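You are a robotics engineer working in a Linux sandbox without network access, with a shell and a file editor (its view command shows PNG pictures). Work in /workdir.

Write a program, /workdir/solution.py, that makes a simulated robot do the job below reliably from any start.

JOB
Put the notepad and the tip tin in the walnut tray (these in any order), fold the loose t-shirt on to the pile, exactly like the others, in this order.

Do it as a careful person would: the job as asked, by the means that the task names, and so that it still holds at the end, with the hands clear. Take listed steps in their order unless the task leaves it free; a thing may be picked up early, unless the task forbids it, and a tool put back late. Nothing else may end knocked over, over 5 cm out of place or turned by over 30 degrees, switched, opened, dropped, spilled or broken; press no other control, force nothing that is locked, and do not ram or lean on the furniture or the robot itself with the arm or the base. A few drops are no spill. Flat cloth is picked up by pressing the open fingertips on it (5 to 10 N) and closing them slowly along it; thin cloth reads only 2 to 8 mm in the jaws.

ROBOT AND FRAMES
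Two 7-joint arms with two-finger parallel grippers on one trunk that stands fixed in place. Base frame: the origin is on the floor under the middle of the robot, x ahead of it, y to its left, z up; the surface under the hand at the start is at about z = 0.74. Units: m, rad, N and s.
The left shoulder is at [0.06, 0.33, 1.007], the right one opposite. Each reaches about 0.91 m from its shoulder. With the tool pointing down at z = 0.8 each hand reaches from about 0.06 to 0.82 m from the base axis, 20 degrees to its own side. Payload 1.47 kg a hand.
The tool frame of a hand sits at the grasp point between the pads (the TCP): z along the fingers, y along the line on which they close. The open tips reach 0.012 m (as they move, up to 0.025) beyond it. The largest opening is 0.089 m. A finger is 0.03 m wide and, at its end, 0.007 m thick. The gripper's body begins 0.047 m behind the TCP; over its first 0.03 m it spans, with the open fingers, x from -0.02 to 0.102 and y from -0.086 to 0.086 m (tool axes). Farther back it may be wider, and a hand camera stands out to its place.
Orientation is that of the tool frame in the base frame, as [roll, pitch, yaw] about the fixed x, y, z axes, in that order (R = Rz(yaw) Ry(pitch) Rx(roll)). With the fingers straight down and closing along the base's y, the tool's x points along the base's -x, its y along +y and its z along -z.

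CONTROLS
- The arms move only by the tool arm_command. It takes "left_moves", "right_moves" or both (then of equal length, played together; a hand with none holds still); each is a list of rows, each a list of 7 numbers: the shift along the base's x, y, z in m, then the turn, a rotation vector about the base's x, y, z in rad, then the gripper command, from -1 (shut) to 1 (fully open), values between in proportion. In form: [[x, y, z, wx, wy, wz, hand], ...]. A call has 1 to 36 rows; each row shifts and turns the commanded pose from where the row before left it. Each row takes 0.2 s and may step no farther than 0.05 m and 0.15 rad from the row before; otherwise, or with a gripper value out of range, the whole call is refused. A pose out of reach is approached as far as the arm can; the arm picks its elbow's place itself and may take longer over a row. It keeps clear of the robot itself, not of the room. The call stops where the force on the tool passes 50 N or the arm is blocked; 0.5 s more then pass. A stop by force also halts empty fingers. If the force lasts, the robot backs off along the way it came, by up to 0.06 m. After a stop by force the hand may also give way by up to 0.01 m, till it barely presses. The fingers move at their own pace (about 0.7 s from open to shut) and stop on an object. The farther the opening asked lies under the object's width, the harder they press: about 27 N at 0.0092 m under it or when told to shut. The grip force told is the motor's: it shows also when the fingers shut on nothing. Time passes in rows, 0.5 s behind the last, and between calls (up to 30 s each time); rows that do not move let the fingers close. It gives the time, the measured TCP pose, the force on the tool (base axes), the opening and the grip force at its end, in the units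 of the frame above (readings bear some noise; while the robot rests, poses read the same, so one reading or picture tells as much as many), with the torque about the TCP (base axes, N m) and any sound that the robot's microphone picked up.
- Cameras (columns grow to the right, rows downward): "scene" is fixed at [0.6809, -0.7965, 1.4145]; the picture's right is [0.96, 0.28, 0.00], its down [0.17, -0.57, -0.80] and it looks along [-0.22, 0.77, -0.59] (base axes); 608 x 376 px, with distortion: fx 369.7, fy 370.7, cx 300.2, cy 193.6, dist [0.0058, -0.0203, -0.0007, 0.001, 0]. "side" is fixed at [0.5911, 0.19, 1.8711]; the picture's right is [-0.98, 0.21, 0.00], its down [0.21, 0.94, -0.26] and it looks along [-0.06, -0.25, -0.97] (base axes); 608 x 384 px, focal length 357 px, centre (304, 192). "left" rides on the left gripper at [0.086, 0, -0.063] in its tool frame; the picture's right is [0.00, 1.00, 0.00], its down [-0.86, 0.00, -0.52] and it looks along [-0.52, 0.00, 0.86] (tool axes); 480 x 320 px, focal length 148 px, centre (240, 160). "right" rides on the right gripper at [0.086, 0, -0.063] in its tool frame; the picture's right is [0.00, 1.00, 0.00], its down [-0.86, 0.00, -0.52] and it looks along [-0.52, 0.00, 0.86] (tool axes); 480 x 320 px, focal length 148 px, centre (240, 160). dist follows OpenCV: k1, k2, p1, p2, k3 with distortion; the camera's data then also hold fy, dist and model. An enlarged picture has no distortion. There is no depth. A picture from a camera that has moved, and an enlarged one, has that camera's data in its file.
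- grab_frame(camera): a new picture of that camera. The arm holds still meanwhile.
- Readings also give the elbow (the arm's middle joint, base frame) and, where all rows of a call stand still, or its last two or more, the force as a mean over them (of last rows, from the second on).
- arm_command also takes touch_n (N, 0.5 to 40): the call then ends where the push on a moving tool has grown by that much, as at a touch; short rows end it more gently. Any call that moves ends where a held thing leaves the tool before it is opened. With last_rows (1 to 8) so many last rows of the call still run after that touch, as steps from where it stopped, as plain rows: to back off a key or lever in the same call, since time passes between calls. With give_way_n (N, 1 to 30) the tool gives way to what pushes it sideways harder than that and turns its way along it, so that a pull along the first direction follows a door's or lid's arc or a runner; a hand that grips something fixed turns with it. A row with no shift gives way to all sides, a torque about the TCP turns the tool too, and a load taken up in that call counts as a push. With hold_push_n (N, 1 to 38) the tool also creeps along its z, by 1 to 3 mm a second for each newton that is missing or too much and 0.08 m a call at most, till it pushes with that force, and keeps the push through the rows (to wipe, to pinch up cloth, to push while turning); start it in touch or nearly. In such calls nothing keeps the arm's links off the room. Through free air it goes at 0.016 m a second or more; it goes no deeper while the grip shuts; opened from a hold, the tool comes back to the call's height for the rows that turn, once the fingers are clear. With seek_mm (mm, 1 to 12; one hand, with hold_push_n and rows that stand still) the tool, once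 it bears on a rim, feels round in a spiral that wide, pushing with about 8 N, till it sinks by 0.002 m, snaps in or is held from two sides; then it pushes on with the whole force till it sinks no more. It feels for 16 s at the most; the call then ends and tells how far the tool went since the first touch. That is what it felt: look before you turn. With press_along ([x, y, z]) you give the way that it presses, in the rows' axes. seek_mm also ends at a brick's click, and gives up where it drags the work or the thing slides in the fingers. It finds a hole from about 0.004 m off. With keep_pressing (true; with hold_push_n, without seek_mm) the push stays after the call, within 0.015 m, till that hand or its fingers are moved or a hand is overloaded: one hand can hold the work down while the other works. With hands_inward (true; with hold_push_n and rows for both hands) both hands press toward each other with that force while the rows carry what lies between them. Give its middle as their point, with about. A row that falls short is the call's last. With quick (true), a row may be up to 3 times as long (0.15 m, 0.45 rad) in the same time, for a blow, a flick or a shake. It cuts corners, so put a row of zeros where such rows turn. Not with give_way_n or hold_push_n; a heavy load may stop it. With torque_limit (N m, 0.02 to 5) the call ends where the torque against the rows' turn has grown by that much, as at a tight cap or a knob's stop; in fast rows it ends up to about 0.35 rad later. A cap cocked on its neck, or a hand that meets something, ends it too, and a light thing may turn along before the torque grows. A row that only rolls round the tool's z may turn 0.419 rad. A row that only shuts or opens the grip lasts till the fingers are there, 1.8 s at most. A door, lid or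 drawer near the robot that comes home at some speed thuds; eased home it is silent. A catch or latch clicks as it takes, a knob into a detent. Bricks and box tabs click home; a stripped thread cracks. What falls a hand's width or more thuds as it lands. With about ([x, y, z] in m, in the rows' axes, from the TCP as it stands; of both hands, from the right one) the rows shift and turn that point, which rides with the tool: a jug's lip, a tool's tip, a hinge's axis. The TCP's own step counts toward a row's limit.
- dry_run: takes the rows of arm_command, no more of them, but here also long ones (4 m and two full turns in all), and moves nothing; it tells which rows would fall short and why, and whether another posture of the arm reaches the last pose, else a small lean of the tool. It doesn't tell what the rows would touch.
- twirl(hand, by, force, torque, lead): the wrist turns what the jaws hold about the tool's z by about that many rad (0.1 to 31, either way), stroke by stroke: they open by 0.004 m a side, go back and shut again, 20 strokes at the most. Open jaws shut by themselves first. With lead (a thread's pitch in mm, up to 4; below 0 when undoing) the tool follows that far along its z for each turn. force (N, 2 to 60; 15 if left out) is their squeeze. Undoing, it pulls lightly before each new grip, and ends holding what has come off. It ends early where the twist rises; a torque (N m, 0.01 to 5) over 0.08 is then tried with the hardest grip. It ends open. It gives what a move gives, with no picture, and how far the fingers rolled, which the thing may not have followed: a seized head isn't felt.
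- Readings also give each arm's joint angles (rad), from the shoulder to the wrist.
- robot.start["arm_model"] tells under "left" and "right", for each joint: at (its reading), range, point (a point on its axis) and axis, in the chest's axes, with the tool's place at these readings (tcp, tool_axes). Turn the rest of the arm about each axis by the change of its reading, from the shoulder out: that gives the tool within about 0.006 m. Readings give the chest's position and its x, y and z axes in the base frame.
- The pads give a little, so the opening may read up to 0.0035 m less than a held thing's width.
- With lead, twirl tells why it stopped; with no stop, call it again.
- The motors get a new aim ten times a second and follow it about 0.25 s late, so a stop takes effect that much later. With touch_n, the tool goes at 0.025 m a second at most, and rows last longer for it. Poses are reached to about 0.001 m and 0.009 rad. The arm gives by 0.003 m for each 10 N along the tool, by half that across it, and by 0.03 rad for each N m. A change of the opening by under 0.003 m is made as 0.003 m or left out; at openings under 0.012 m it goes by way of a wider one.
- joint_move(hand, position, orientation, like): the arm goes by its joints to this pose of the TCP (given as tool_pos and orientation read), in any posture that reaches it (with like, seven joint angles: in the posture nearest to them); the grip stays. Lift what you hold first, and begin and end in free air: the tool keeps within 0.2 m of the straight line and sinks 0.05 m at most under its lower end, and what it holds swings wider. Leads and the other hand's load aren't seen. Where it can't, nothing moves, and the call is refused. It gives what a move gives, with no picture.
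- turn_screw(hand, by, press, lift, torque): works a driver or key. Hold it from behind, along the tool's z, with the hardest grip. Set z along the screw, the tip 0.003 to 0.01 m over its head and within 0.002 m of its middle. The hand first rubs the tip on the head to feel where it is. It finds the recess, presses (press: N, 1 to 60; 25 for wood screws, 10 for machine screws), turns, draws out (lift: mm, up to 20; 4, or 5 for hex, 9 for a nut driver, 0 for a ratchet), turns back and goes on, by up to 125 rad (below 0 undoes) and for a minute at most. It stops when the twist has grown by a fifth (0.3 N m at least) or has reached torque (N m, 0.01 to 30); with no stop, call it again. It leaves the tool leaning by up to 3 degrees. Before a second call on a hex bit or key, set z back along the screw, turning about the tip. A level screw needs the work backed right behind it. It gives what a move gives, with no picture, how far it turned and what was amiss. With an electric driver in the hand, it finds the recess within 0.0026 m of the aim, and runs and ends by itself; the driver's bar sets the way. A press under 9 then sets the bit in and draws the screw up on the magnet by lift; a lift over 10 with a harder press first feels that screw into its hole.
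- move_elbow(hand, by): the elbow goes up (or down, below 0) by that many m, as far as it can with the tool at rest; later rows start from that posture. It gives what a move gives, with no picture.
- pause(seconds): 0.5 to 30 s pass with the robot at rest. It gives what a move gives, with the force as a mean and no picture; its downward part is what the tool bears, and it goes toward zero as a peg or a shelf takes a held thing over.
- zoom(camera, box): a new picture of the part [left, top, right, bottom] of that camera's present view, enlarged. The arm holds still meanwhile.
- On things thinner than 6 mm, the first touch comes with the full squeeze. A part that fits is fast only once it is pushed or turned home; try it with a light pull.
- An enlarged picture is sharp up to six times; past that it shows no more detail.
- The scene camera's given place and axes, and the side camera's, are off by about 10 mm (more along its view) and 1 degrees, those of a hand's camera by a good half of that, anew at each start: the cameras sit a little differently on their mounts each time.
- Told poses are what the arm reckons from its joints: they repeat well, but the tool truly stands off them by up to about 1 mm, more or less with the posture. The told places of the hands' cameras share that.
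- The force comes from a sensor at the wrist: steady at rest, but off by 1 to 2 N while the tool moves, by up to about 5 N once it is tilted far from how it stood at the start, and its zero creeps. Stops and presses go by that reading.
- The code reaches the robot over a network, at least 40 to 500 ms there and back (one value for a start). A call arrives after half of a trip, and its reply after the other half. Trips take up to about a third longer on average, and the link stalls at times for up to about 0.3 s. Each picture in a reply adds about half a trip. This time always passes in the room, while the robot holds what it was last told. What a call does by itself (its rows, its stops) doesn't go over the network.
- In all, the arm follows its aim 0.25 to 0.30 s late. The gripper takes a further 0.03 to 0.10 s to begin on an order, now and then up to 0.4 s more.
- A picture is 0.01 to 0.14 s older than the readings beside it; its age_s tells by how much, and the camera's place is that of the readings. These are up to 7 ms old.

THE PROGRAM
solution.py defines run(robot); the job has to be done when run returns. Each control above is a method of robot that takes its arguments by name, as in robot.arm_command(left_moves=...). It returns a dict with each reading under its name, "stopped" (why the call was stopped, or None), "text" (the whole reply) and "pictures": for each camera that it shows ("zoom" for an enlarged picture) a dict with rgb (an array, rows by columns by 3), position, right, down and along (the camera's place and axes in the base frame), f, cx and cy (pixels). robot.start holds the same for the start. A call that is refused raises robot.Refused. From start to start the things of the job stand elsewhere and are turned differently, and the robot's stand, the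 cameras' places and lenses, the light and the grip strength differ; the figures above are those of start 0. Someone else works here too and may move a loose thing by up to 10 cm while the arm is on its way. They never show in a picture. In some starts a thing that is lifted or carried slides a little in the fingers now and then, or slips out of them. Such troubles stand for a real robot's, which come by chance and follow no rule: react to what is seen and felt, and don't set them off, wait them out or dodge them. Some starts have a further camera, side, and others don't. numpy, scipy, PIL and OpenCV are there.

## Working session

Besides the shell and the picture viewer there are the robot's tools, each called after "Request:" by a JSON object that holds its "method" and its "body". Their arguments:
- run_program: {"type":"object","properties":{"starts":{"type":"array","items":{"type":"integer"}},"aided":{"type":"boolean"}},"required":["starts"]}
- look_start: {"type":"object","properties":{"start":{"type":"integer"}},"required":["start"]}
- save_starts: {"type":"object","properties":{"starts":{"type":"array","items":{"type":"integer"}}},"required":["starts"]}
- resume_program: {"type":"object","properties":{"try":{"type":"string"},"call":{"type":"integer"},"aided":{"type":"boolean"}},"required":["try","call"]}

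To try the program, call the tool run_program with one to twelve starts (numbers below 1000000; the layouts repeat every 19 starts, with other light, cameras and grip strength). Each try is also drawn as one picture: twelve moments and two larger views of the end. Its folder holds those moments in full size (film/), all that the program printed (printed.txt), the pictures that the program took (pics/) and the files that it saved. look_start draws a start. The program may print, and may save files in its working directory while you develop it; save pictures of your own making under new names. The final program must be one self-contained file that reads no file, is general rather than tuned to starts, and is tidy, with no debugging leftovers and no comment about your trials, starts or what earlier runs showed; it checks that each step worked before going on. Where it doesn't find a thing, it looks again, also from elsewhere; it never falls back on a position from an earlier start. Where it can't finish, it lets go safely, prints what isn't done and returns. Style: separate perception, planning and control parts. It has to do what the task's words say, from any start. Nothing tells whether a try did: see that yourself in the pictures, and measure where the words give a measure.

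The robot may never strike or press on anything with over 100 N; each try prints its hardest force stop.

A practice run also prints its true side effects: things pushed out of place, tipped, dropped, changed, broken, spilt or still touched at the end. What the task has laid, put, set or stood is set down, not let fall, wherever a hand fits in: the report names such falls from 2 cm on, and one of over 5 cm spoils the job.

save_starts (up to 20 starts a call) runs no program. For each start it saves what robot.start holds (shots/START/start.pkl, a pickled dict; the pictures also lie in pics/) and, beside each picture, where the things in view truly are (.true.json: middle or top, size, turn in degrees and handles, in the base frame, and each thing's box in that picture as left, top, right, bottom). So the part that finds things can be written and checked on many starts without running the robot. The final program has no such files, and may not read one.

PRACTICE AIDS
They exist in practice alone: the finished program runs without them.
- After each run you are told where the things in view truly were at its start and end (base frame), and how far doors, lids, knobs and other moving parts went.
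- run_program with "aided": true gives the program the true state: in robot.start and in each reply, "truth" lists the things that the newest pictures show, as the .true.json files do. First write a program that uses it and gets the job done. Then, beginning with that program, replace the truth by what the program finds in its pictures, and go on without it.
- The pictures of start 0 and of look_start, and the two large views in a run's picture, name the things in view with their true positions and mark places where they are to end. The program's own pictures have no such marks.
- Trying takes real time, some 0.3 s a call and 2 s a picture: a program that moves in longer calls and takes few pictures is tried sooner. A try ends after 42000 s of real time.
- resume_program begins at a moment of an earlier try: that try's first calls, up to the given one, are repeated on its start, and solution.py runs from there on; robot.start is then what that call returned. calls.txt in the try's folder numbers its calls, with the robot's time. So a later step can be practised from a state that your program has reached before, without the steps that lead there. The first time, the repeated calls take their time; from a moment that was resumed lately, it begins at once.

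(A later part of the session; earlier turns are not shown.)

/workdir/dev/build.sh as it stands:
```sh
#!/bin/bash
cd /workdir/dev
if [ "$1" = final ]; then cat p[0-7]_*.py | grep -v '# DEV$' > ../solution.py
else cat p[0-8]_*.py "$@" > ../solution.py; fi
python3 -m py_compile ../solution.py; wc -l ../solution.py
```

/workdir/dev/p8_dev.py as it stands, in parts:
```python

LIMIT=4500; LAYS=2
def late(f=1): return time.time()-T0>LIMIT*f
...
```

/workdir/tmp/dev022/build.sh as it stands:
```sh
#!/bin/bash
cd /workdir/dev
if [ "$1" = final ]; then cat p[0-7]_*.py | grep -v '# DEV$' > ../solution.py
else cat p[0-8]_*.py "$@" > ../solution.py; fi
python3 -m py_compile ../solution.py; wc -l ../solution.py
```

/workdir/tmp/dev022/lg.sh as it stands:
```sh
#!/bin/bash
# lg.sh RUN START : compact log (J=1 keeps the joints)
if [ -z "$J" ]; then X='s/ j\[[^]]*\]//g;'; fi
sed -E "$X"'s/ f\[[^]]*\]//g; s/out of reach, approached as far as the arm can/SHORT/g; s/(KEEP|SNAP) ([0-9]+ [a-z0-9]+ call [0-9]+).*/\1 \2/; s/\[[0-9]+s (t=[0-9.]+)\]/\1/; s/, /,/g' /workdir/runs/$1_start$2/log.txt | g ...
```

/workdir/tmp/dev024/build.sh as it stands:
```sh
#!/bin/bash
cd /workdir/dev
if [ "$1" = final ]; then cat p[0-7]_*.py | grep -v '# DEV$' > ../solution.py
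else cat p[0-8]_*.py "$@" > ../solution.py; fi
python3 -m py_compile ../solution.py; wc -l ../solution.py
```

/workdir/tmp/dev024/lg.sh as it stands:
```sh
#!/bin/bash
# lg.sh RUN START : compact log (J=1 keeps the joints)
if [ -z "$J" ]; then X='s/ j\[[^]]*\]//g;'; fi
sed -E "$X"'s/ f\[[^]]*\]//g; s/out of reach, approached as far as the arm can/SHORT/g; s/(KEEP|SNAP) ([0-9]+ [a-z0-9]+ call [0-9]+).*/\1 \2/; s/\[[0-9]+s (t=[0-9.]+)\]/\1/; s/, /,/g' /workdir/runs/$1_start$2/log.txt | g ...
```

View /workdir/runs/027_start10/film.png

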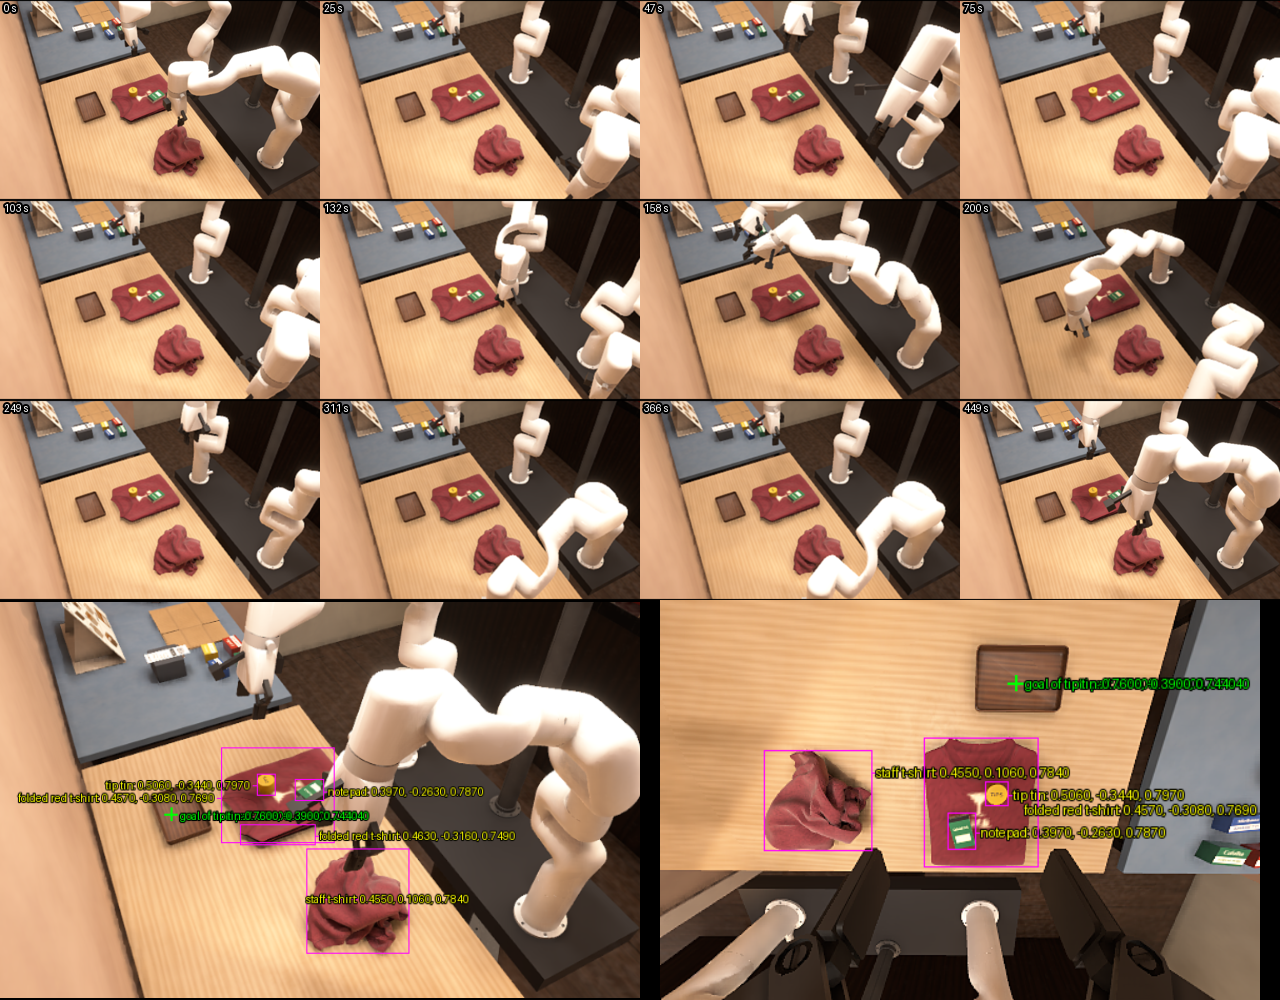

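```bash
cd /workdir; sed -i 's/^LIMIT=4500; LAYS=2/LIMIT=5200; LAYS=2/' dev/p8_dev.py; dev/build.sh; rm -rf tmp/dev028; cp -r dev tmp/dev028; grep -c "class Air" solution.py
```

```text
1676 ../solution.py
0
```

Request:
{"method": "run_program", "body": {"starts": [57,58,59,60,62,64,65,67,70,71,73,74], "aided": true}}

```text
start 57: the program ran to its end; ended at 302 s after 176 calls; force stops 0; side effects: none; picture: runs/028_start57/film.png
truly, at the start (base frame, m): notepad middle [0.392, -0.128, 0.787], turned -78.0 degrees; walnut tray top [0.76, -0.24, 0.744], turned -90.0 degrees; tip tin middle [0.499, -0.213, 0.797], turned -92.0 degrees; staff t-shirt middle [0.502, 0.355, 0.784], its own corners (two of the hem, then the upper outer ends) [[0.535, 0.293, 0.741], [0.464, 0.491, 0.748], [0.542, 0.425, 0.741], [0.545, 0.385, 0.741]], the middle of its top edge [0.548, 0.444, 0.741], 14% lying open; folded red t-shirt middle [0.45, -0.175, 0.769], turned -91.0 degrees; folded red t-shirt middle [0.456, -0.185, 0.749], turned -94.0 degrees
truly, at the end (base frame, m): notepad middle [0.761, -0.2, 0.752], turned -90.0 degrees; walnut tray top [0.76, -0.24, 0.744], turned -90.0 degrees; tip tin middle [0.765, -0.289, 0.762], turned -122.0 degrees; staff t-shirt middle [0.641, 0.274, 0.747], its own corners (two of the hem, then the upper outer ends) [[0.385, 0.429, 0.742], [0.749, 0.702, 0.744], [0.481, 0.321, 0.749], [0.587, -0.02, 0.767]], the middle of its top edge [0.647, 0.013, 0.742], 53% lying open
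tip tin: it does not get down to the tray's floor
t-shirt: it did not open out face up
Not done: t-shirt

start 58: the program ran to its end; ended at 239 s after 151 calls; force stops 0; side effects: none; picture: runs/028_start58/film.png
truly, at the start (base frame, m): notepad middle [0.454, -0.257, 0.787], turned -81.0 degrees; walnut tray top [0.81, -0.39, 0.744], turned -90.0 degrees; tip tin middle [0.556, -0.347, 0.797], turned -95.0 degrees; staff t-shirt middle [0.551, 0.187, 0.784], its own corners (two of the hem, then the upper outer ends) [[0.576, 0.122, 0.741], [0.532, 0.328, 0.748], [0.601, 0.251, 0.741], [0.598, 0.212, 0.741]], the middle of its top edge [0.609, 0.269, 0.741], 14% lying open; folded red t-shirt middle [0.509, -0.306, 0.769], turned -94.0 degrees; folded red t-shirt middle [0.514, -0.32, 0.749], turned -97.0 degrees
truly, at the end (base frame, m): notepad middle [0.809, -0.348, 0.752], turned -90.0 degrees; walnut tray top [0.81, -0.39, 0.744], turned -90.0 degrees; tip tin middle [0.814, -0.44, 0.762], turned -96.0 degrees; staff t-shirt middle [0.658, 0.208, 0.747], its own corners (two of the hem, then the upper outer ends) [[0.409, 0.343, 0.742], [0.775, 0.617, 0.746], [0.433, 0.272, 0.741], [0.757, -0.089, 0.747]], the middle of its top edge [0.627, -0.048, 0.742], 51% lying open
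t-shirt: it did not open out face up
Not done: t-shirt

start 59: the program ran to its end; ended at 245 s after 151 calls; force stops 0; side effects: none; picture: runs/028_start59/film.png
truly, at the start (base frame, m): notepad middle [0.508, -0.243, 0.787], turned -79.0 degrees; walnut tray top [0.86, -0.34, 0.744], turned -90.0 degrees; tip tin middle [0.614, -0.328, 0.797], turned -93.0 degrees; staff t-shirt middle [0.54, 0.253, 0.784], its own corners (two of the hem, then the upper outer ends) [[0.543, 0.183, 0.741], [0.566, 0.392, 0.748], [0.607, 0.298, 0.741], [0.592, 0.262, 0.741]], the middle of its top edge [0.621, 0.313, 0.741], 14% lying open
truly, at the end (base frame, m): notepad middle [0.861, -0.3, 0.752], turned -90.0 degrees; walnut tray top [0.86, -0.34, 0.744], turned -90.0 degrees; tip tin middle [0.861, -0.39, 0.762], turned -93.0 degrees; staff t-shirt middle [0.748, 0.205, 0.749], its own corners (two of the hem, then the upper outer ends) [[0.457, 0.384, 0.742], [0.802, 0.643, 0.757], [0.776, 0.105, 0.758], [0.749, -0.114, 0.746]], the middle of its top edge [0.865, -0.068, 0.752], 54% lying open
t-shirt: it did not open out face up
Not done: t-shirt

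start 60: the program ran to its end; ended at 270 s after 151 calls; force stops 0; side effects: none; picture: runs/028_start60/film.png
truly, at the start (base frame, m): notepad middle [0.548, -0.219, 0.787], turned -71.0 degrees; walnut tray top [0.91, -0.29, 0.744], turned -90.0 degrees; tip tin middle [0.665, -0.288, 0.797], turned -85.0 degrees; staff t-shirt middle [0.605, 0.286, 0.784], its own corners (two of the hem, then the upper outer ends) [[0.617, 0.217, 0.741], [0.614, 0.427, 0.748], [0.666, 0.339, 0.741], [0.656, 0.301, 0.741]], the middle of its top edge [0.678, 0.355, 0.741], 14% lying open
truly, at the end (base frame, m): notepad middle [0.916, -0.249, 0.752], turned -90.0 degrees; walnut tray top [0.91, -0.29, 0.744], turned -90.0 degrees; tip tin middle [0.911, -0.34, 0.762], turned -85.0 degrees; staff t-shirt middle [0.765, 0.265, 0.748], its own corners (two of the hem, then the upper outer ends) [[0.493, 0.428, 0.742], [0.868, 0.672, 0.742], [0.623, 0.273, 0.741], [0.801, -0.046, 0.745]], the middle of its top edge [0.828, -0.016, 0.741], 50% lying open
t-shirt: it did not open out face up
Not done: t-shirt

start 62: the program ran to its end; ended at 255 s after 151 calls; force stops 0; side effects: none; picture: runs/028_start62/film.png
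truly, at the start (base frame, m): notepad middle [0.337, -0.218, 0.787], turned -77.0 degrees; walnut tray top [0.71, -0.29, 0.744], turned -90.0 degrees; tip tin middle [0.447, -0.299, 0.797], turned -91.0 degrees; staff t-shirt middle [0.451, 0.335, 0.784], its own corners (two of the hem, then the upper outer ends) [[0.434, 0.267, 0.741], [0.514, 0.461, 0.748], [0.528, 0.36, 0.741], [0.503, 0.329, 0.741]], the middle of its top edge [0.545, 0.37, 0.741], 14% lying open; folded red t-shirt middle [0.397, -0.263, 0.769], turned -89.0 degrees; folded red t-shirt middle [0.403, -0.271, 0.749], turned -92.0 degrees
truly, at the end (base frame, m): notepad middle [0.712, -0.25, 0.752], turned -90.0 degrees; walnut tray top [0.71, -0.29, 0.744], turned -90.0 degrees; tip tin middle [0.717, -0.341, 0.762], turned -91.0 degrees; staff t-shirt middle [0.652, 0.243, 0.751], its own corners (two of the hem, then the upper outer ends) [[0.451, 0.368, 0.742], [0.731, 0.683, 0.753], [0.458, 0.246, 0.741], [0.733, -0.087, 0.752]], the middle of its top edge [0.697, -0.024, 0.751], 43% lying open
t-shirt: it did not open out face up
Not done: t-shirt

start 64: the program ran to its end; ended at 261 s after 151 calls; force stops 0; side effects: none; picture: runs/028_start64/film.png
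truly, at the start (base frame, m): notepad middle [0.454, -0.162, 0.787], turned -74.0 degrees; walnut tray top [0.81, -0.29, 0.744], turned -90.0 degrees; tip tin middle [0.566, -0.238, 0.797], turned -88.0 degrees; staff t-shirt middle [0.454, 0.269, 0.784], its own corners (two of the hem, then the upper outer ends) [[0.465, 0.2, 0.741], [0.464, 0.41, 0.748], [0.516, 0.322, 0.741], [0.505, 0.284, 0.741]], the middle of its top edge [0.527, 0.338, 0.741], 14% lying open; folded red t-shirt middle [0.515, -0.204, 0.769], turned -87.0 degrees; folded red t-shirt middle [0.52, -0.209, 0.749], turned -89.0 degrees
truly, at the end (base frame, m): notepad middle [0.812, -0.249, 0.752], turned -90.0 degrees; walnut tray top [0.81, -0.29, 0.744], turned -90.0 degrees; tip tin middle [0.815, -0.339, 0.762], turned -87.0 degrees; staff t-shirt middle [0.624, 0.37, 0.746], its own corners (two of the hem, then the upper outer ends) [[0.473, 0.439, 0.746], [0.769, 0.769, 0.753], [0.342, 0.511, 0.741], [0.756, -0.001, 0.761]], the middle of its top edge [0.461, 0.158, 0.742], 62% lying open
t-shirt: it did not open out face up
Not done: t-shirt

start 65: the program ran to its end; ended at 336 s after 201 calls; force stops 0; side effects: none; picture: runs/028_start65/film.png
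truly, at the start (base frame, m): notepad middle [0.553, -0.123, 0.787], turned -78.0 degrees; walnut tray top [0.91, -0.19, 0.744], turned -90.0 degrees; tip tin middle [0.661, -0.206, 0.797], turned -92.0 degrees; staff t-shirt middle [0.601, 0.444, 0.784], its own corners (two of the hem, then the upper outer ends) [[0.621, 0.378, 0.741], [0.59, 0.585, 0.748], [0.654, 0.505, 0.741], [0.649, 0.466, 0.741]], the middle of its top edge [0.663, 0.523, 0.741], 14% lying open; decaf box middle [0.47, -0.83, 0.761], turned -95.0 degrees; biscuit box middle [0.57, -0.835, 0.759], turned -83.0 degrees
truly, at the end (base frame, m): notepad middle [0.904, -0.151, 0.752], turned -91.0 degrees; walnut tray top [0.91, -0.19, 0.744], turned -90.0 degrees; tip tin middle [0.908, -0.243, 0.762], turned -93.0 degrees; staff t-shirt middle [0.727, 0.317, 0.752], its own corners (two of the hem, then the upper outer ends) [[0.789, 0.572, 0.742], [0.74, 0.661, 0.753], [0.519, 0.24, 0.748], [0.669, 0.127, 0.747]], the middle of its top edge [0.779, -0.016, 0.755], 44% lying open
t-shirt: the second tuck spoilt it
t-shirt: it is not held by a hem corner
Not done: t-shirt

start 67: the program ran to its end; ended at 257 s after 151 calls; force stops 0; side effects: none; picture: runs/028_start67/film.png
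truly, at the start (base frame, m): notepad middle [0.397, -0.263, 0.787], turned -77.0 degrees; walnut tray top [0.76, -0.39, 0.744], turned -90.0 degrees; tip tin middle [0.506, -0.344, 0.797], turned -91.0 degrees; staff t-shirt middle [0.455, 0.106, 0.784], its own corners (two of the hem, then the upper outer ends) [[0.468, 0.038, 0.741], [0.458, 0.248, 0.748], [0.514, 0.162, 0.741], [0.505, 0.123, 0.741]], the middle of its top edge [0.525, 0.178, 0.741], 14% lying open; folded red t-shirt middle [0.457, -0.308, 0.769], turned -89.0 degrees; folded red t-shirt middle [0.463, -0.316, 0.749], turned -92.0 degrees
truly, at the end (base frame, m): notepad middle [0.761, -0.35, 0.752], turned -90.0 degrees; walnut tray top [0.76, -0.39, 0.744], turned -90.0 degrees; tip tin middle [0.763, -0.441, 0.762], turned -90.0 degrees; staff t-shirt middle [0.625, 0.196, 0.747], its own corners (two of the hem, then the upper outer ends) [[0.369, 0.35, 0.742], [0.739, 0.617, 0.749], [0.482, 0.251, 0.751], [0.574, -0.146, 0.743]], the middle of its top edge [0.638, -0.069, 0.742], 54% lying open
t-shirt: it did not open out face up
Not done: t-shirt

start 70: the program ran to its end; ended at 230 s after 151 calls; force stops 0; side effects: none; picture: runs/028_start70/film.png
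truly, at the start (base frame, m): notepad middle [0.347, -0.257, 0.787], turned -73.0 degrees; walnut tray top [0.71, -0.29, 0.744], turned -90.0 degrees; tip tin middle [0.461, -0.332, 0.797], turned -87.0 degrees; staff t-shirt middle [0.472, 0.293, 0.784], its own corners (two of the hem, then the upper outer ends) [[0.453, 0.226, 0.741], [0.539, 0.418, 0.748], [0.55, 0.316, 0.741], [0.524, 0.285, 0.741]], the middle of its top edge [0.567, 0.326, 0.741], 13% lying open; folded red t-shirt middle [0.409, -0.299, 0.769], turned -86.0 degrees; folded red t-shirt middle [0.414, -0.303, 0.749], turned -89.0 degrees
truly, at the end (base frame, m): notepad middle [0.711, -0.249, 0.752], turned -90.0 degrees; walnut tray top [0.71, -0.29, 0.744], turned -90.0 degrees; tip tin middle [0.712, -0.34, 0.762], turned -87.0 degrees; staff t-shirt middle [0.616, 0.198, 0.747], its own corners (two of the hem, then the upper outer ends) [[0.365, 0.366, 0.742], [0.734, 0.613, 0.751], [0.476, 0.251, 0.754], [0.554, -0.142, 0.747]], the middle of its top edge [0.632, -0.067, 0.742], 55% lying open
t-shirt: it did not open out face up
Not done: t-shirt

start 71: the program ran to its end; ended at 257 s after 151 calls; force stops 0; side effects: none; picture: runs/028_start71/film.png
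truly, at the start (base frame, m): notepad middle [0.449, 0.057, 0.787], turned -76.0 degrees; walnut tray top [0.81, 0.01, 0.744], turned -90.0 degrees; tip tin middle [0.56, -0.023, 0.797], turned -90.0 degrees; staff t-shirt middle [0.511, 0.594, 0.784], its own corners (two of the hem, then the upper outer ends) [[0.525, 0.526, 0.741], [0.514, 0.736, 0.748], [0.57, 0.65, 0.741], [0.561, 0.611, 0.741]], the middle of its top edge [0.58, 0.667, 0.741], 14% lying open; folded red t-shirt middle [0.509, 0.013, 0.769], turned -89.0 degrees; folded red t-shirt middle [0.516, 0.006, 0.749], turned -91.0 degrees; walnut tray middle [0.81, 0.01, 0.751], turned -90.0 degrees
truly, at the end (base frame, m): notepad middle [0.815, 0.05, 0.752], turned -90.0 degrees; walnut tray top [0.81, 0.01, 0.744], turned -90.0 degrees; tip tin middle [0.813, -0.038, 0.762], turned -91.0 degrees; staff t-shirt middle [0.701, 0.302, 0.758], its own corners (two of the hem, then the upper outer ends) [[0.458, 0.477, 0.742], [0.844, 0.712, 0.749], [0.718, 0.205, 0.752], [0.678, -0.01, 0.791]], the middle of its top edge [0.739, 0.045, 0.754], 46% lying open
t-shirt: it did not open out face up
Not done: t-shirt

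start 73: the program ran to its end; ended at 324 s after 151 calls; force stops 0; side effects: none; picture: runs/028_start73/film.png
truly, at the start (base frame, m): notepad middle [0.4, -0.245, 0.787], turned -73.0 degrees; walnut tray top [0.76, -0.34, 0.744], turned -90.0 degrees; tip tin middle [0.514, -0.319, 0.797], turned -87.0 degrees; staff t-shirt middle [0.407, 0.252, 0.784], its own corners (two of the hem, then the upper outer ends) [[0.412, 0.183, 0.741], [0.427, 0.392, 0.748], [0.472, 0.3, 0.741], [0.458, 0.263, 0.741]], the middle of its top edge [0.485, 0.315, 0.741], 13% lying open; folded red t-shirt middle [0.462, -0.286, 0.769], turned -86.0 degrees; folded red t-shirt middle [0.467, -0.29, 0.749], turned -88.0 degrees; walnut tray middle [0.76, -0.34, 0.751], turned -90.0 degrees
truly, at the end (base frame, m): notepad middle [0.762, -0.299, 0.752], turned -90.0 degrees; walnut tray top [0.76, -0.34, 0.744], turned -90.0 degrees; tip tin middle [0.767, -0.39, 0.762], turned -87.0 degrees; staff t-shirt middle [0.596, 0.275, 0.746], its own corners (two of the hem, then the upper outer ends) [[0.436, 0.345, 0.746], [0.743, 0.672, 0.748], [0.327, 0.406, 0.741], [0.73, -0.086, 0.764]], the middle of its top edge [0.44, 0.058, 0.742], 62% lying open
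t-shirt: it did not open out face up
Not done: t-shirt

start 74: the program ran to its end; ended at 235 s after 151 calls; force stops 0; side effects: none; picture: runs/028_start74/film.png
truly, at the start (base frame, m): notepad middle [0.359, 0.081, 0.787], turned -75.0 degrees; walnut tray top [0.71, 0.01, 0.744], turned -90.0 degrees; tip tin middle [0.471, 0.003, 0.797], turned -89.0 degrees; staff t-shirt middle [0.401, 0.6, 0.784], its own corners (two of the hem, then the upper outer ends) [[0.394, 0.531, 0.741], [0.448, 0.734, 0.748], [0.475, 0.635, 0.741], [0.454, 0.601, 0.741]], the middle of its top edge [0.49, 0.648, 0.741], 14% lying open; folded red t-shirt middle [0.42, 0.038, 0.769], turned -87.0 degrees; folded red t-shirt middle [0.425, 0.032, 0.749], turned -90.0 degrees; walnut tray middle [0.71, 0.01, 0.751], turned -90.0 degrees
truly, at the end (base frame, m): notepad middle [0.71, 0.049, 0.752], turned -90.0 degrees; walnut tray top [0.71, 0.01, 0.744], turned -90.0 degrees; tip tin middle [0.714, -0.04, 0.762], turned -89.0 degrees; staff t-shirt middle [0.614, 0.296, 0.758], its own corners (two of the hem, then the upper outer ends) [[0.426, 0.489, 0.742], [0.841, 0.668, 0.742], [0.453, 0.395, 0.741], [0.499, 0.02, 0.78]], the middle of its top edge [0.493, 0.081, 0.781], 50% lying open
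t-shirt: it did not open out face up
Not done: t-shirt
```

```bash
cd /workdir; C=6 python3 dev/kv.py 028 line,diag 57 58 59 60 62 64; cp tmp/a.png tmp/b.png; C=6 python3 dev/kv.py 028 line,diag 65 67 70 71 73 74; for s in 57 58 59 60 64 65; do echo $s; grep -h -E "^    (TRY|TOP|diagonal|on diag|tip \[)" runs/028_start$s/log.txt | cut -c1-170; done
```

```text
57
    tip [0.5   0.659] Stance(xy=([0.466, 0.466]), yaw=1.3646, lean=0.0) inward -1.7769
    TRY -1 1.5707
    TOP 3 call 110 [[0.001, -0.115, -0.441], [0.003, -0.018, 0.006], [-0.019, -0.059, -0.518], [0.008, -0.117, -0.757]]
    TOP 4 call 112 [[-0.021, -0.056, -0.45], [0.002, -0.018, 0.007], [0.007, -0.016, -0.522], [0.046, -0.007, -0.768]]
    diagonal 0.7269 -0.06 0.72 0.72
    TRY -1 1.5707
    TOP 7 call 129 [[-0.041, -0.083, -0.447], [0.002, -0.019, 0.007], [-0.018, 0.043, -0.52], [0.051, 0.011, -0.776]]
    TOP 8 call 131 [[-0.022, -0.108, -0.446], [0.002, -0.019, 0.007], [-0.025, 0.004, -0.521], [0.079, -0.046, -0.775]]
    diagonal 0.7434 -0.06 0.72 0.72
    TRY 1 1.5707
    TOP 11 call 148 [[0.01, 0.059, -0.417], [0.015, 0.003, -0.013], [0.058, 0.015, -0.48], [-0.04, 0.057, -0.738]]
    TOP 12 call 150 [[0.013, 0.035, -0.422], [0.014, 0.003, -0.012], [0.061, -0.012, -0.481], [-0.047, 0.004, -0.742]]
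    diagonal 0.7319 -0.06 0.72 0.72
58
    tip [0.554 0.49 ] Stance(xy=([0.532, 0.304]), yaw=1.2385, lean=0.0) inward -1.9030
    TRY -1 1.5707
    TOP 3 call 85 [[-0.037, -0.124, -0.434], [0.006, -0.019, 0.009], [0.028, -0.093, -0.512], [-0.004, -0.117, -0.754]]
    TOP 4 call 87 [[-0.051, -0.051, -0.445], [0.005, -0.02, 0.008], [0.043, -0.024, -0.522], [0.013, -0.025, -0.767]]
    diagonal 0.7312 -0.1360 0.7479 0.7479
    TRY -1 1.5707
    TOP 7 call 104 [[-0.017, -0.103, -0.434], [0.003, -0.019, 0.009], [-0.04, 0.05, -0.513], [0.026, -0.049, -0.779]]
    TOP 8 call 106 [[0.029, -0.154, -0.422], [0.003, -0.019, 0.009], [-0.026, -0.01, -0.517], [0.074, -0.068, -0.776]]
    diagonal 0.7286 -0.1360 0.7479 0.7479
    TRY 1 1.5707
    TOP 11 call 123 [[-0.031, 0.032, -0.417], [0.015, -0.006, -0.011], [0.065, 0.015, -0.472], [-0.061, 0.027, -0.735]]
    TOP 12 call 125 [[-0.034, 0.019, -0.418], [0.015, -0.006, -0.01], [0.067, -0.016, -0.473], [-0.062, -0.01, -0.736]]
    diagonal 0.7472 -0.1360 0.7479 0.7479
59
    tip [0.54  0.559] Stance(xy=([0.558, 0.373]), yaw=1.0006, lean=0.0) inward -2.1409
    TRY -1 1.5707
    TOP 3 call 85 [[0.009, -0.069, -0.441], [0.002, -0.012, 0.007], [0.002, -0.02, -0.528], [-0.02, 0.008, -0.769]]
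    TOP 4 call 87 [[0.074, -0.076, -0.436], [0.002, -0.012, 0.008], [0.047, -0.045, -0.524], [0.025, -0.042, -0.77]]
    diagonal 0.7557 -0.1150 0.8019 0.8019
    TRY -1 1.5707
    TOP 7 call 104 [[-0.038, -0.111, -0.444], [0.001, -0.013, 0.009], [0.035, -0.007, -0.541], [0.029, -0.177, -0.771]]
    TOP 8 call 106 [[-0.037, -0.052, -0.455], [0.001, -0.012, 0.008], [0.021, 0.046, -0.538], [0.034, -0.098, -0.784]]
    diagonal 0.7598 -0.1150 0.8019 0.8019
    TRY 1 1.5707
    TOP 11 call 123 [[0.053, -0.059, -0.429], [0.013, -0.001, -0.007], [-0.035, -0.034, -0.525], [0.055, 0.031, -0.763]]
    TOP 12 call 125 [[0.063, -0.079, -0.426], [0.013, -0.001, -0.007], [-0.014, -0.058, -0.526], [0.082, -0.0, -0.762]]
    diagonal 0.7485 -0.1150 0.8019 0.8019
60
    tip [0.605 0.59 ] Stance(xy=([0.606, 0.408]), yaw=1.1672, lean=0.0) inward -1.9743
    TRY -1 1.5707
    TOP 3 call 85 [[-0.041, -0.077, -0.438], [0.005, -0.023, 0.009], [0.048, -0.056, -0.513], [0.069, -0.085, -0.76]]
    TOP 4 call 87 [[-0.034, -0.03, -0.442], [0.004, -0.02, 0.011], [0.059, 0.012, -0.514], [0.09, 0.024, -0.761]]
    diagonal 0.6971 -0.0701 0.8320 0.8320
    TRY -1 1.5707
    TOP 7 call 104 [[-0.032, -0.134, -0.429], [0.003, -0.022, 0.014], [-0.047, -0.048, -0.508], [0.086, -0.144, -0.753]]
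    TOP 8 call 106 [[-0.024, -0.118, -0.437], [0.004, -0.023, 0.012], [-0.038, -0.013, -0.512], [0.068, -0.049, -0.77]]
    diagonal 0.7176 -0.0701 0.8320 0.8320
    TRY 1 1.5707
    TOP 11 call 123 [[0.03, 0.02, -0.404], [0.024, 0.004, -0.013], [0.07, -0.066, -0.464], [-0.031, -0.031, -0.732]]
    TOP 12 call 125 [[0.067, 0.028, -0.402], [0.024, 0.004, -0.014], [0.057, -0.069, -0.466], [0.021, 0.05, -0.729]]
    diagonal 0.7262 -0.0701 0.8320 0.8320
64
    tip [0.449 0.568] Stance(xy=([0.457, 0.389]), yaw=1.0687, lean=0.0) inward -2.0728
    TRY -1 1.5707
    TOP 3 call 85 [[0.001, -0.135, -0.433], [0.006, -0.025, 0.007], [-0.039, 0.024, -0.508], [0.013, -0.141, -0.744]]
    TOP 4 call 87 [[0.035, -0.1, -0.446], [0.006, -0.025, 0.007], [-0.058, 0.026, -0.504], [0.068, -0.024, -0.759]]
    diagonal 0.7288 -0.0420 0.7479 0.7479
    TRY -1 1.5707
    TOP 7 call 104 [[0.046, -0.095, -0.439], [0.005, -0.024, 0.008], [-0.004, 0.069, -0.506], [-0.021, -0.006, -0.77]]
    TOP 8 call 106 [[0.064, -0.109, -0.431], [0.004, -0.024, 0.008], [-0.008, 0.038, -0.508], [0.025, -0.076, -0.77]]
    diagonal 0.7335 -0.0420 0.7479 0.7479
    TRY 1 1.5707
    TOP 11 call 123 [[-0.003, -0.014, -0.417], [0.02, 0.003, -0.016], [-0.055, -0.05, -0.488], [0.013, -0.007, -0.74]]
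    TOP 12 call 125 [[-0.007, -0.036, -0.417], [0.019, 0.003, -0.016], [-0.052, -0.085, -0.485], [0.004, -0.051, -0.741]]
    diagonal 0.7837 -0.0420 0.7479 0.7479
65
    tip [0.597 0.754] Stance(xy=([0.588, 0.562]), yaw=1.2398, lean=0.0) inward -1.9017
    TRY -1 1.5707
    TOP 3 call 85 [[-0.03, -0.066, -0.435], [0.008, -0.017, 0.006], [0.005, 0.032, -0.507], [-0.003, 0.045, -0.752]]
    TOP 4 call 87 [[-0.026, -0.051, -0.436], [0.008, -0.018, 0.006], [0.016, 0.006, -0.508], [0.029, 0.008, -0.755]]
    diagonal 0.7112 -0.0026 0.7950 0.7950
    on diagonal 0.0231 -0.0040 0.1399 1.0058
    tip [0.53  0.019] Stance(xy=([0.433, 0.016]), yaw=0.5857, lean=0.0) inward 0.5857
    TOP 11 call 155 [[0.024, 0.118, -0.719], [0.008, -0.02, -0.653], [0.086, -0.006, -0.212], [0.09, -0.004, -0.457]]
    TOP 12 call 157 [[0.063, 0.063, -0.726], [-0.014, -0.069, -0.65], [0.083, -0.019, -0.212], [0.09, -0.037, -0.456]]
    tip [0.582 0.255] Stance(xy=([0.516, 0.293]), yaw=0.3965, lean=0.0) inward 0.3965
    TRY -1 -1.5707
    TOP 14 call 173 [[0.004, -0.047, -0.073], [0.058, 0.01, -0.035], [0.034, 0.039, -0.572], [-0.049, -0.037, -0.567]]
    TOP 15 call 175 [[0.015, -0.045, -0.075], [0.057, 0.021, -0.039], [0.022, 0.069, -0.57], [-0.039, -0.007, -0.571]]
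    diagonal 0.6461 -0.0026 0.7950 0.7950
```

View /workdir/tmp/b.png

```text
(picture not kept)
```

View /workdir/tmp/a.png

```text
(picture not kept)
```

```bash
cd /workdir; C=3 python3 dev/kv.py 028 x 58:6 60:6 73:6 71:6 74:6 74:10 65:6,7,8,9,10; cat tmp/dg.py; dev/lg.sh 028 65 | sed -n '/shoulder Stance/,/MISHAP/p' | grep -v "^[0-9]" | cut -c1-250; dev/lg.sh 028 57 | sed -n 20,75p | cut -c1-200
```

```text
exec(open('/workdir/dev/kv.py').read().split("if __name__")[0])
import re
TR=[]
def trace(*a): TR.append(a)
ims=[];labs=[]
for run in sys.argv[1:]:
  for s in starts(run):
    log=open(f'/workdir/runs/{run}_start{s}/log.txt').read().split('\n')
    for k in kept(run,s):
        if k['tag']!='diag': continue
        i=next(i for i,l in enumerate(log) if f"KEEP {k['n']} diag" in l)
        rows=[l for l in log[:i] if re.match(r'\d+ \[',l) and 't=None' not in l]
        l=next(l for l in rows[::-1] if all(float(w)<0.012 for w in re.findall(r'\] w([\d.]+)',l)))
        corner,end=[np.array(eval(p))[:2] for p in re.findall(r'\| (\[[^\]]*\])',l)]
        on=end[1]<max(c[1] for c in k['pile'].corners())-0.105
        cloth=find_cloth(k['view'],k['pile'],margin=-1 if on else 0.012)
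        TR.clear(); b=find_on_diagonal(cloth,end,corner)
        im=draw(k)
        def mark(p,col): r,c=cell_of(p); cv2.circle(im,(int(c),int(r)),5,col,-1)
        if b: mark(b.shoulder(0.19,0.02),(255,255,0))
        print(run,s,k['n'],'on' if on else '  ','OK' if b else '--',np.round(TR[0][1:],3) if TR else 'logo %.2f'%(area(cloth.logo)/LOGO_AREA))
        if not b or on: ims.append(crop(k,im)); labs.append(f"{run} {s}:{k['n']} {'OK' if b else ''}")
sheet(ims,6,'/workdir/tmp/a.png',size=(300,228),labels=labs)
    shoulder Stance(xy=([0.452,0.385]),yaw=0.7353,lean=0.5267)
    dry ok
    side 0.5757
    dry left hand would fall short: row 4,6 (row 4: the arm is stretched; short by 0.022 m and 0.157 rad; another posture of the arm reaches the last pose)right hand would fall
    dry left hand would fall short: row 4,6 (row 4: the arm is stretched; short by 0.015 m and 0.105 rad; another posture of the arm reaches the last pose)right hand would fall
    dry ok
    KEEP 7 see call 118
    shirt [ 0.535 -0.012] [[-0.998  0.021] [-0.039  0.985]] logo 0.9694 flat True collar 1.00 far shoulder 1.00 far side 1.00 hem 1.00
    dry ok
    tuck 0.127 0.128 {'left': Stance(xy=([0.381,0.644]),yaw=1.6106,lean=0.0),'right': Stance(xy=([0.41 ,0.039]),yaw=1.6106,lean=0.0)}
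    KEEP 8 see call 130
    shirt [ 0.499 -0.024] [[-0.998  0.021] [-0.031  0.994]] logo 1.0258 flat True collar 0.84 far shoulder 1.00 far side 0.98 hem 0.97
    near fold [0.134 0.119]
    dry ok
    tuck -0.1255 -0.1345 {'left': Stance(xy=([0.613,0.619]),yaw=1.6021,lean=0.0),'right': Stance(xy=([0.636,0.031]),yaw=1.6021,lean=0.0)}
    KEEP 9 see call 142
    MISHAP the second tuck spoilt it
32 t=41.4  | [0.36,0.33,1.3] w0.0889 | [0.587,-0.181,1.179] w0.0889
34 t=43.5  | [0.36,0.329,1.3] w0.0889 | [0.509,-0.18,1.173] w0.0889
    tip tin Box(centre=([ 0.498,-0.215]),size=(0.05,0.048),yaw=1.5707) 0.78 Box(centre=([ 0.76 ,-0.241]),size=(0.128,0.198),yaw=0.0)
36 t=44.9  | [0.36,0.33,1.301] w0.0889 | [0.498,-0.214,0.942] w0.0780
38 t=47.3  | [0.36,0.329,1.3] w0.0889 | [0.498,-0.217,0.84] w0.0780
39 t=51.5 touch | [0.36,0.329,1.3] w0.0889 | [0.497,-0.217,0.795] w0.0780
    floor 0.7793 True Box(centre=([ 0.498,-0.216]),size=(0.048,0.048),yaw=1.5707)
40 t=53.4  | [0.36,0.329,1.3] w0.0889 | [0.498,-0.217,0.807] w0.0497
41 t=54.4  | [0.36,0.329,1.3] w0.0889 | [0.498,-0.216,0.817] w0.0497
43 t=56.6  | [0.36,0.33,1.3] w0.0889 | [0.761,-0.291,0.817] w0.0486
44 t=60.2 touch | [0.36,0.329,1.3] w0.0889 | [0.761,-0.291,0.783] w0.0486
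    foot 0.7559
45 t=62.3  | [0.36,0.329,1.3] w0.0889 | [0.497,-0.217,0.817] w0.0486
47 t=64.5  | [0.36,0.329,1.3] w0.0889 | [0.76,-0.291,0.817] w0.0486
48 t=68.1 touch | [0.36,0.329,1.3] w0.0889 | [0.761,-0.29,0.783] w0.0486
    foot 0.7559
49 t=71.0  | [0.36,0.329,1.3] w0.0889 | [0.498,-0.216,0.817] w0.0486
51 t=74.0  | [0.36,0.329,1.3] w0.0889 | [0.76,-0.292,0.818] w0.0486
52 t=77.6 touch | [0.36,0.329,1.3] w0.0889 | [0.759,-0.292,0.782] w0.0486
    foot 0.7553
53 t=80.6  | [0.36,0.329,1.3] w0.0889 | [0.498,-0.216,0.817] w0.0486
54 t=81.8 touch | [0.36,0.329,1.3] w0.0889 | [0.499,-0.215,0.816] w0.0486
55 t=83.9  | [0.36,0.329,1.3] w0.0889 | [0.498,-0.216,0.916] w0.0609
56 t=85.7  | [0.36,0.329,1.3] w0.0889 | [0.36,-0.33,1.3] w0.0609
57 t=87.2  | [0.361,0.33,1.3] w0.0889 | [0.589,-0.181,1.176] w0.0889
59 t=89.2  | [0.36,0.33,1.3] w0.0889 | [0.507,-0.181,1.179] w0.0889
    tip tin Box(centre=([ 0.477,-0.217]),size=(0.05,0.0499),yaw=1.5707) 0.78 Box(centre=([ 0.762,-0.24 ]),size=(0.128,0.2),yaw=0.0)
61 t=90.8  | [0.36,0.33,1.3] w0.0889 | [0.477,-0.218,0.94] w0.0780
63 t=93.2  | [0.36,0.33,1.3] w0.0889 | [0.476,-0.215,0.842] w0.0780
64 t=97.6 touch | [0.36,0.33,1.3] w0.0889 | [0.477,-0.216,0.795] w0.0780
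    floor 0.7793 True Box(centre=([ 0.477,-0.216]),size=(0.0499,0.0465),yaw=1.8157)
65 t=100.1  | [0.36,0.33,1.3] w0.0889 | [0.476,-0.217,0.806] w0.0486
66 t=101.0  | [0.36,0.33,1.3] w0.0889 | [0.477,-0.217,0.817] w0.0486
68 t=103.5  | [0.36,0.33,1.3] w0.0889 | [0.762,-0.289,0.817] w0.0486
69 t=107.8 touch | [0.36,0.33,1.3] w0.0889 | [0.762,-0.29,0.771] w0.0486
    foot 0.7435
70 t=109.7  | [0.36,0.329,1.3] w0.0889 | [0.761,-0.289,0.86] w0.0619
71 t=111.4  | [0.36,0.33,1.3] w0.0889 | [0.588,-0.181,1.18] w0.0889
73 t=112.6  | [0.361,0.329,1.298] w0.0889 | [0.509,-0.182,1.175] w0.0889
    tip tin Box(centre=([ 0.766,-0.292]),size=(0.052,0.048),yaw=1.5707) 0.74 Box(centre=([ 0.76 ,-0.241]),size=(0.1279,0.1979),yaw=0.0)
75 t=113.9  | [0.359,0.329,1.301] w0.0889 | [0.587,-0.18,1.181] w0.0889
77 t=115.9  | [0.36,0.329,1.3] w0.0889 | [0.509,-0.18,1.174] w0.0889
    notepad Box(centre=([ 0.39,-0.13]),size=(0.0856,0.0558),yaw=0.2110) 0.78 Box(centre=([ 0.76 ,-0.241]),size=(0.128,0.198),yaw=0.0)
79 t=118.4  | [0.36,0.329,1.3] w0.0889 | [0.39,-0.13,0.92] w0.0829
81 t=120.1  | [0.36,0.329,1.3] w0.0889 | [0.392,-0.13,0.818] w0.0829
82 t=122.9 touch | [0.36,0.329,1.3] w0.0889 | [0.392,-0.129,0.794] w0.0829
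    floor 0.7796 True Box(centre=([ 0.392,-0.129]),size=(0.0879,0.0549),yaw=0.2074)
83 t=124.8  | [0.36,0.329,1.3] w0.0889 | [0.392,-0.13,0.806] w0.0549
84 t=126.5  | [0.36,0.329,1.3] w0.0889 | [0.391,-0.13,0.816] w0.0549
86 t=129.2  | [0.36,0.329,1.3] w0.0889 | [0.76,-0.201,0.815] w0.0549
87 t=133.0 touch | [0.36,0.329,1.3] w0.0889 | [0.76,-0.2,0.776] w0.0549
    foot 0.7503
88 t=135.1  | [0.36,0.329,1.3] w0.0889 | [0.76,-0.2,0.867] w0.0672
89 t=137.6  | [0.36,0.329,1.3] w0.0889 | [0.589,-0.181,1.177] w0.0889
91 t=138.9  | [0.362,0.329,1.299] w0.0889 | [0.509,-0.181,1.175] w0.0889
    notepad Box(centre=([ 0.754,-0.2  ]),size=(0.084,0.056),yaw=0.0) 0.74 Box(centre=([ 0.76 ,-0.241]),size=(0.1279,0.1979),yaw=0.0)
```

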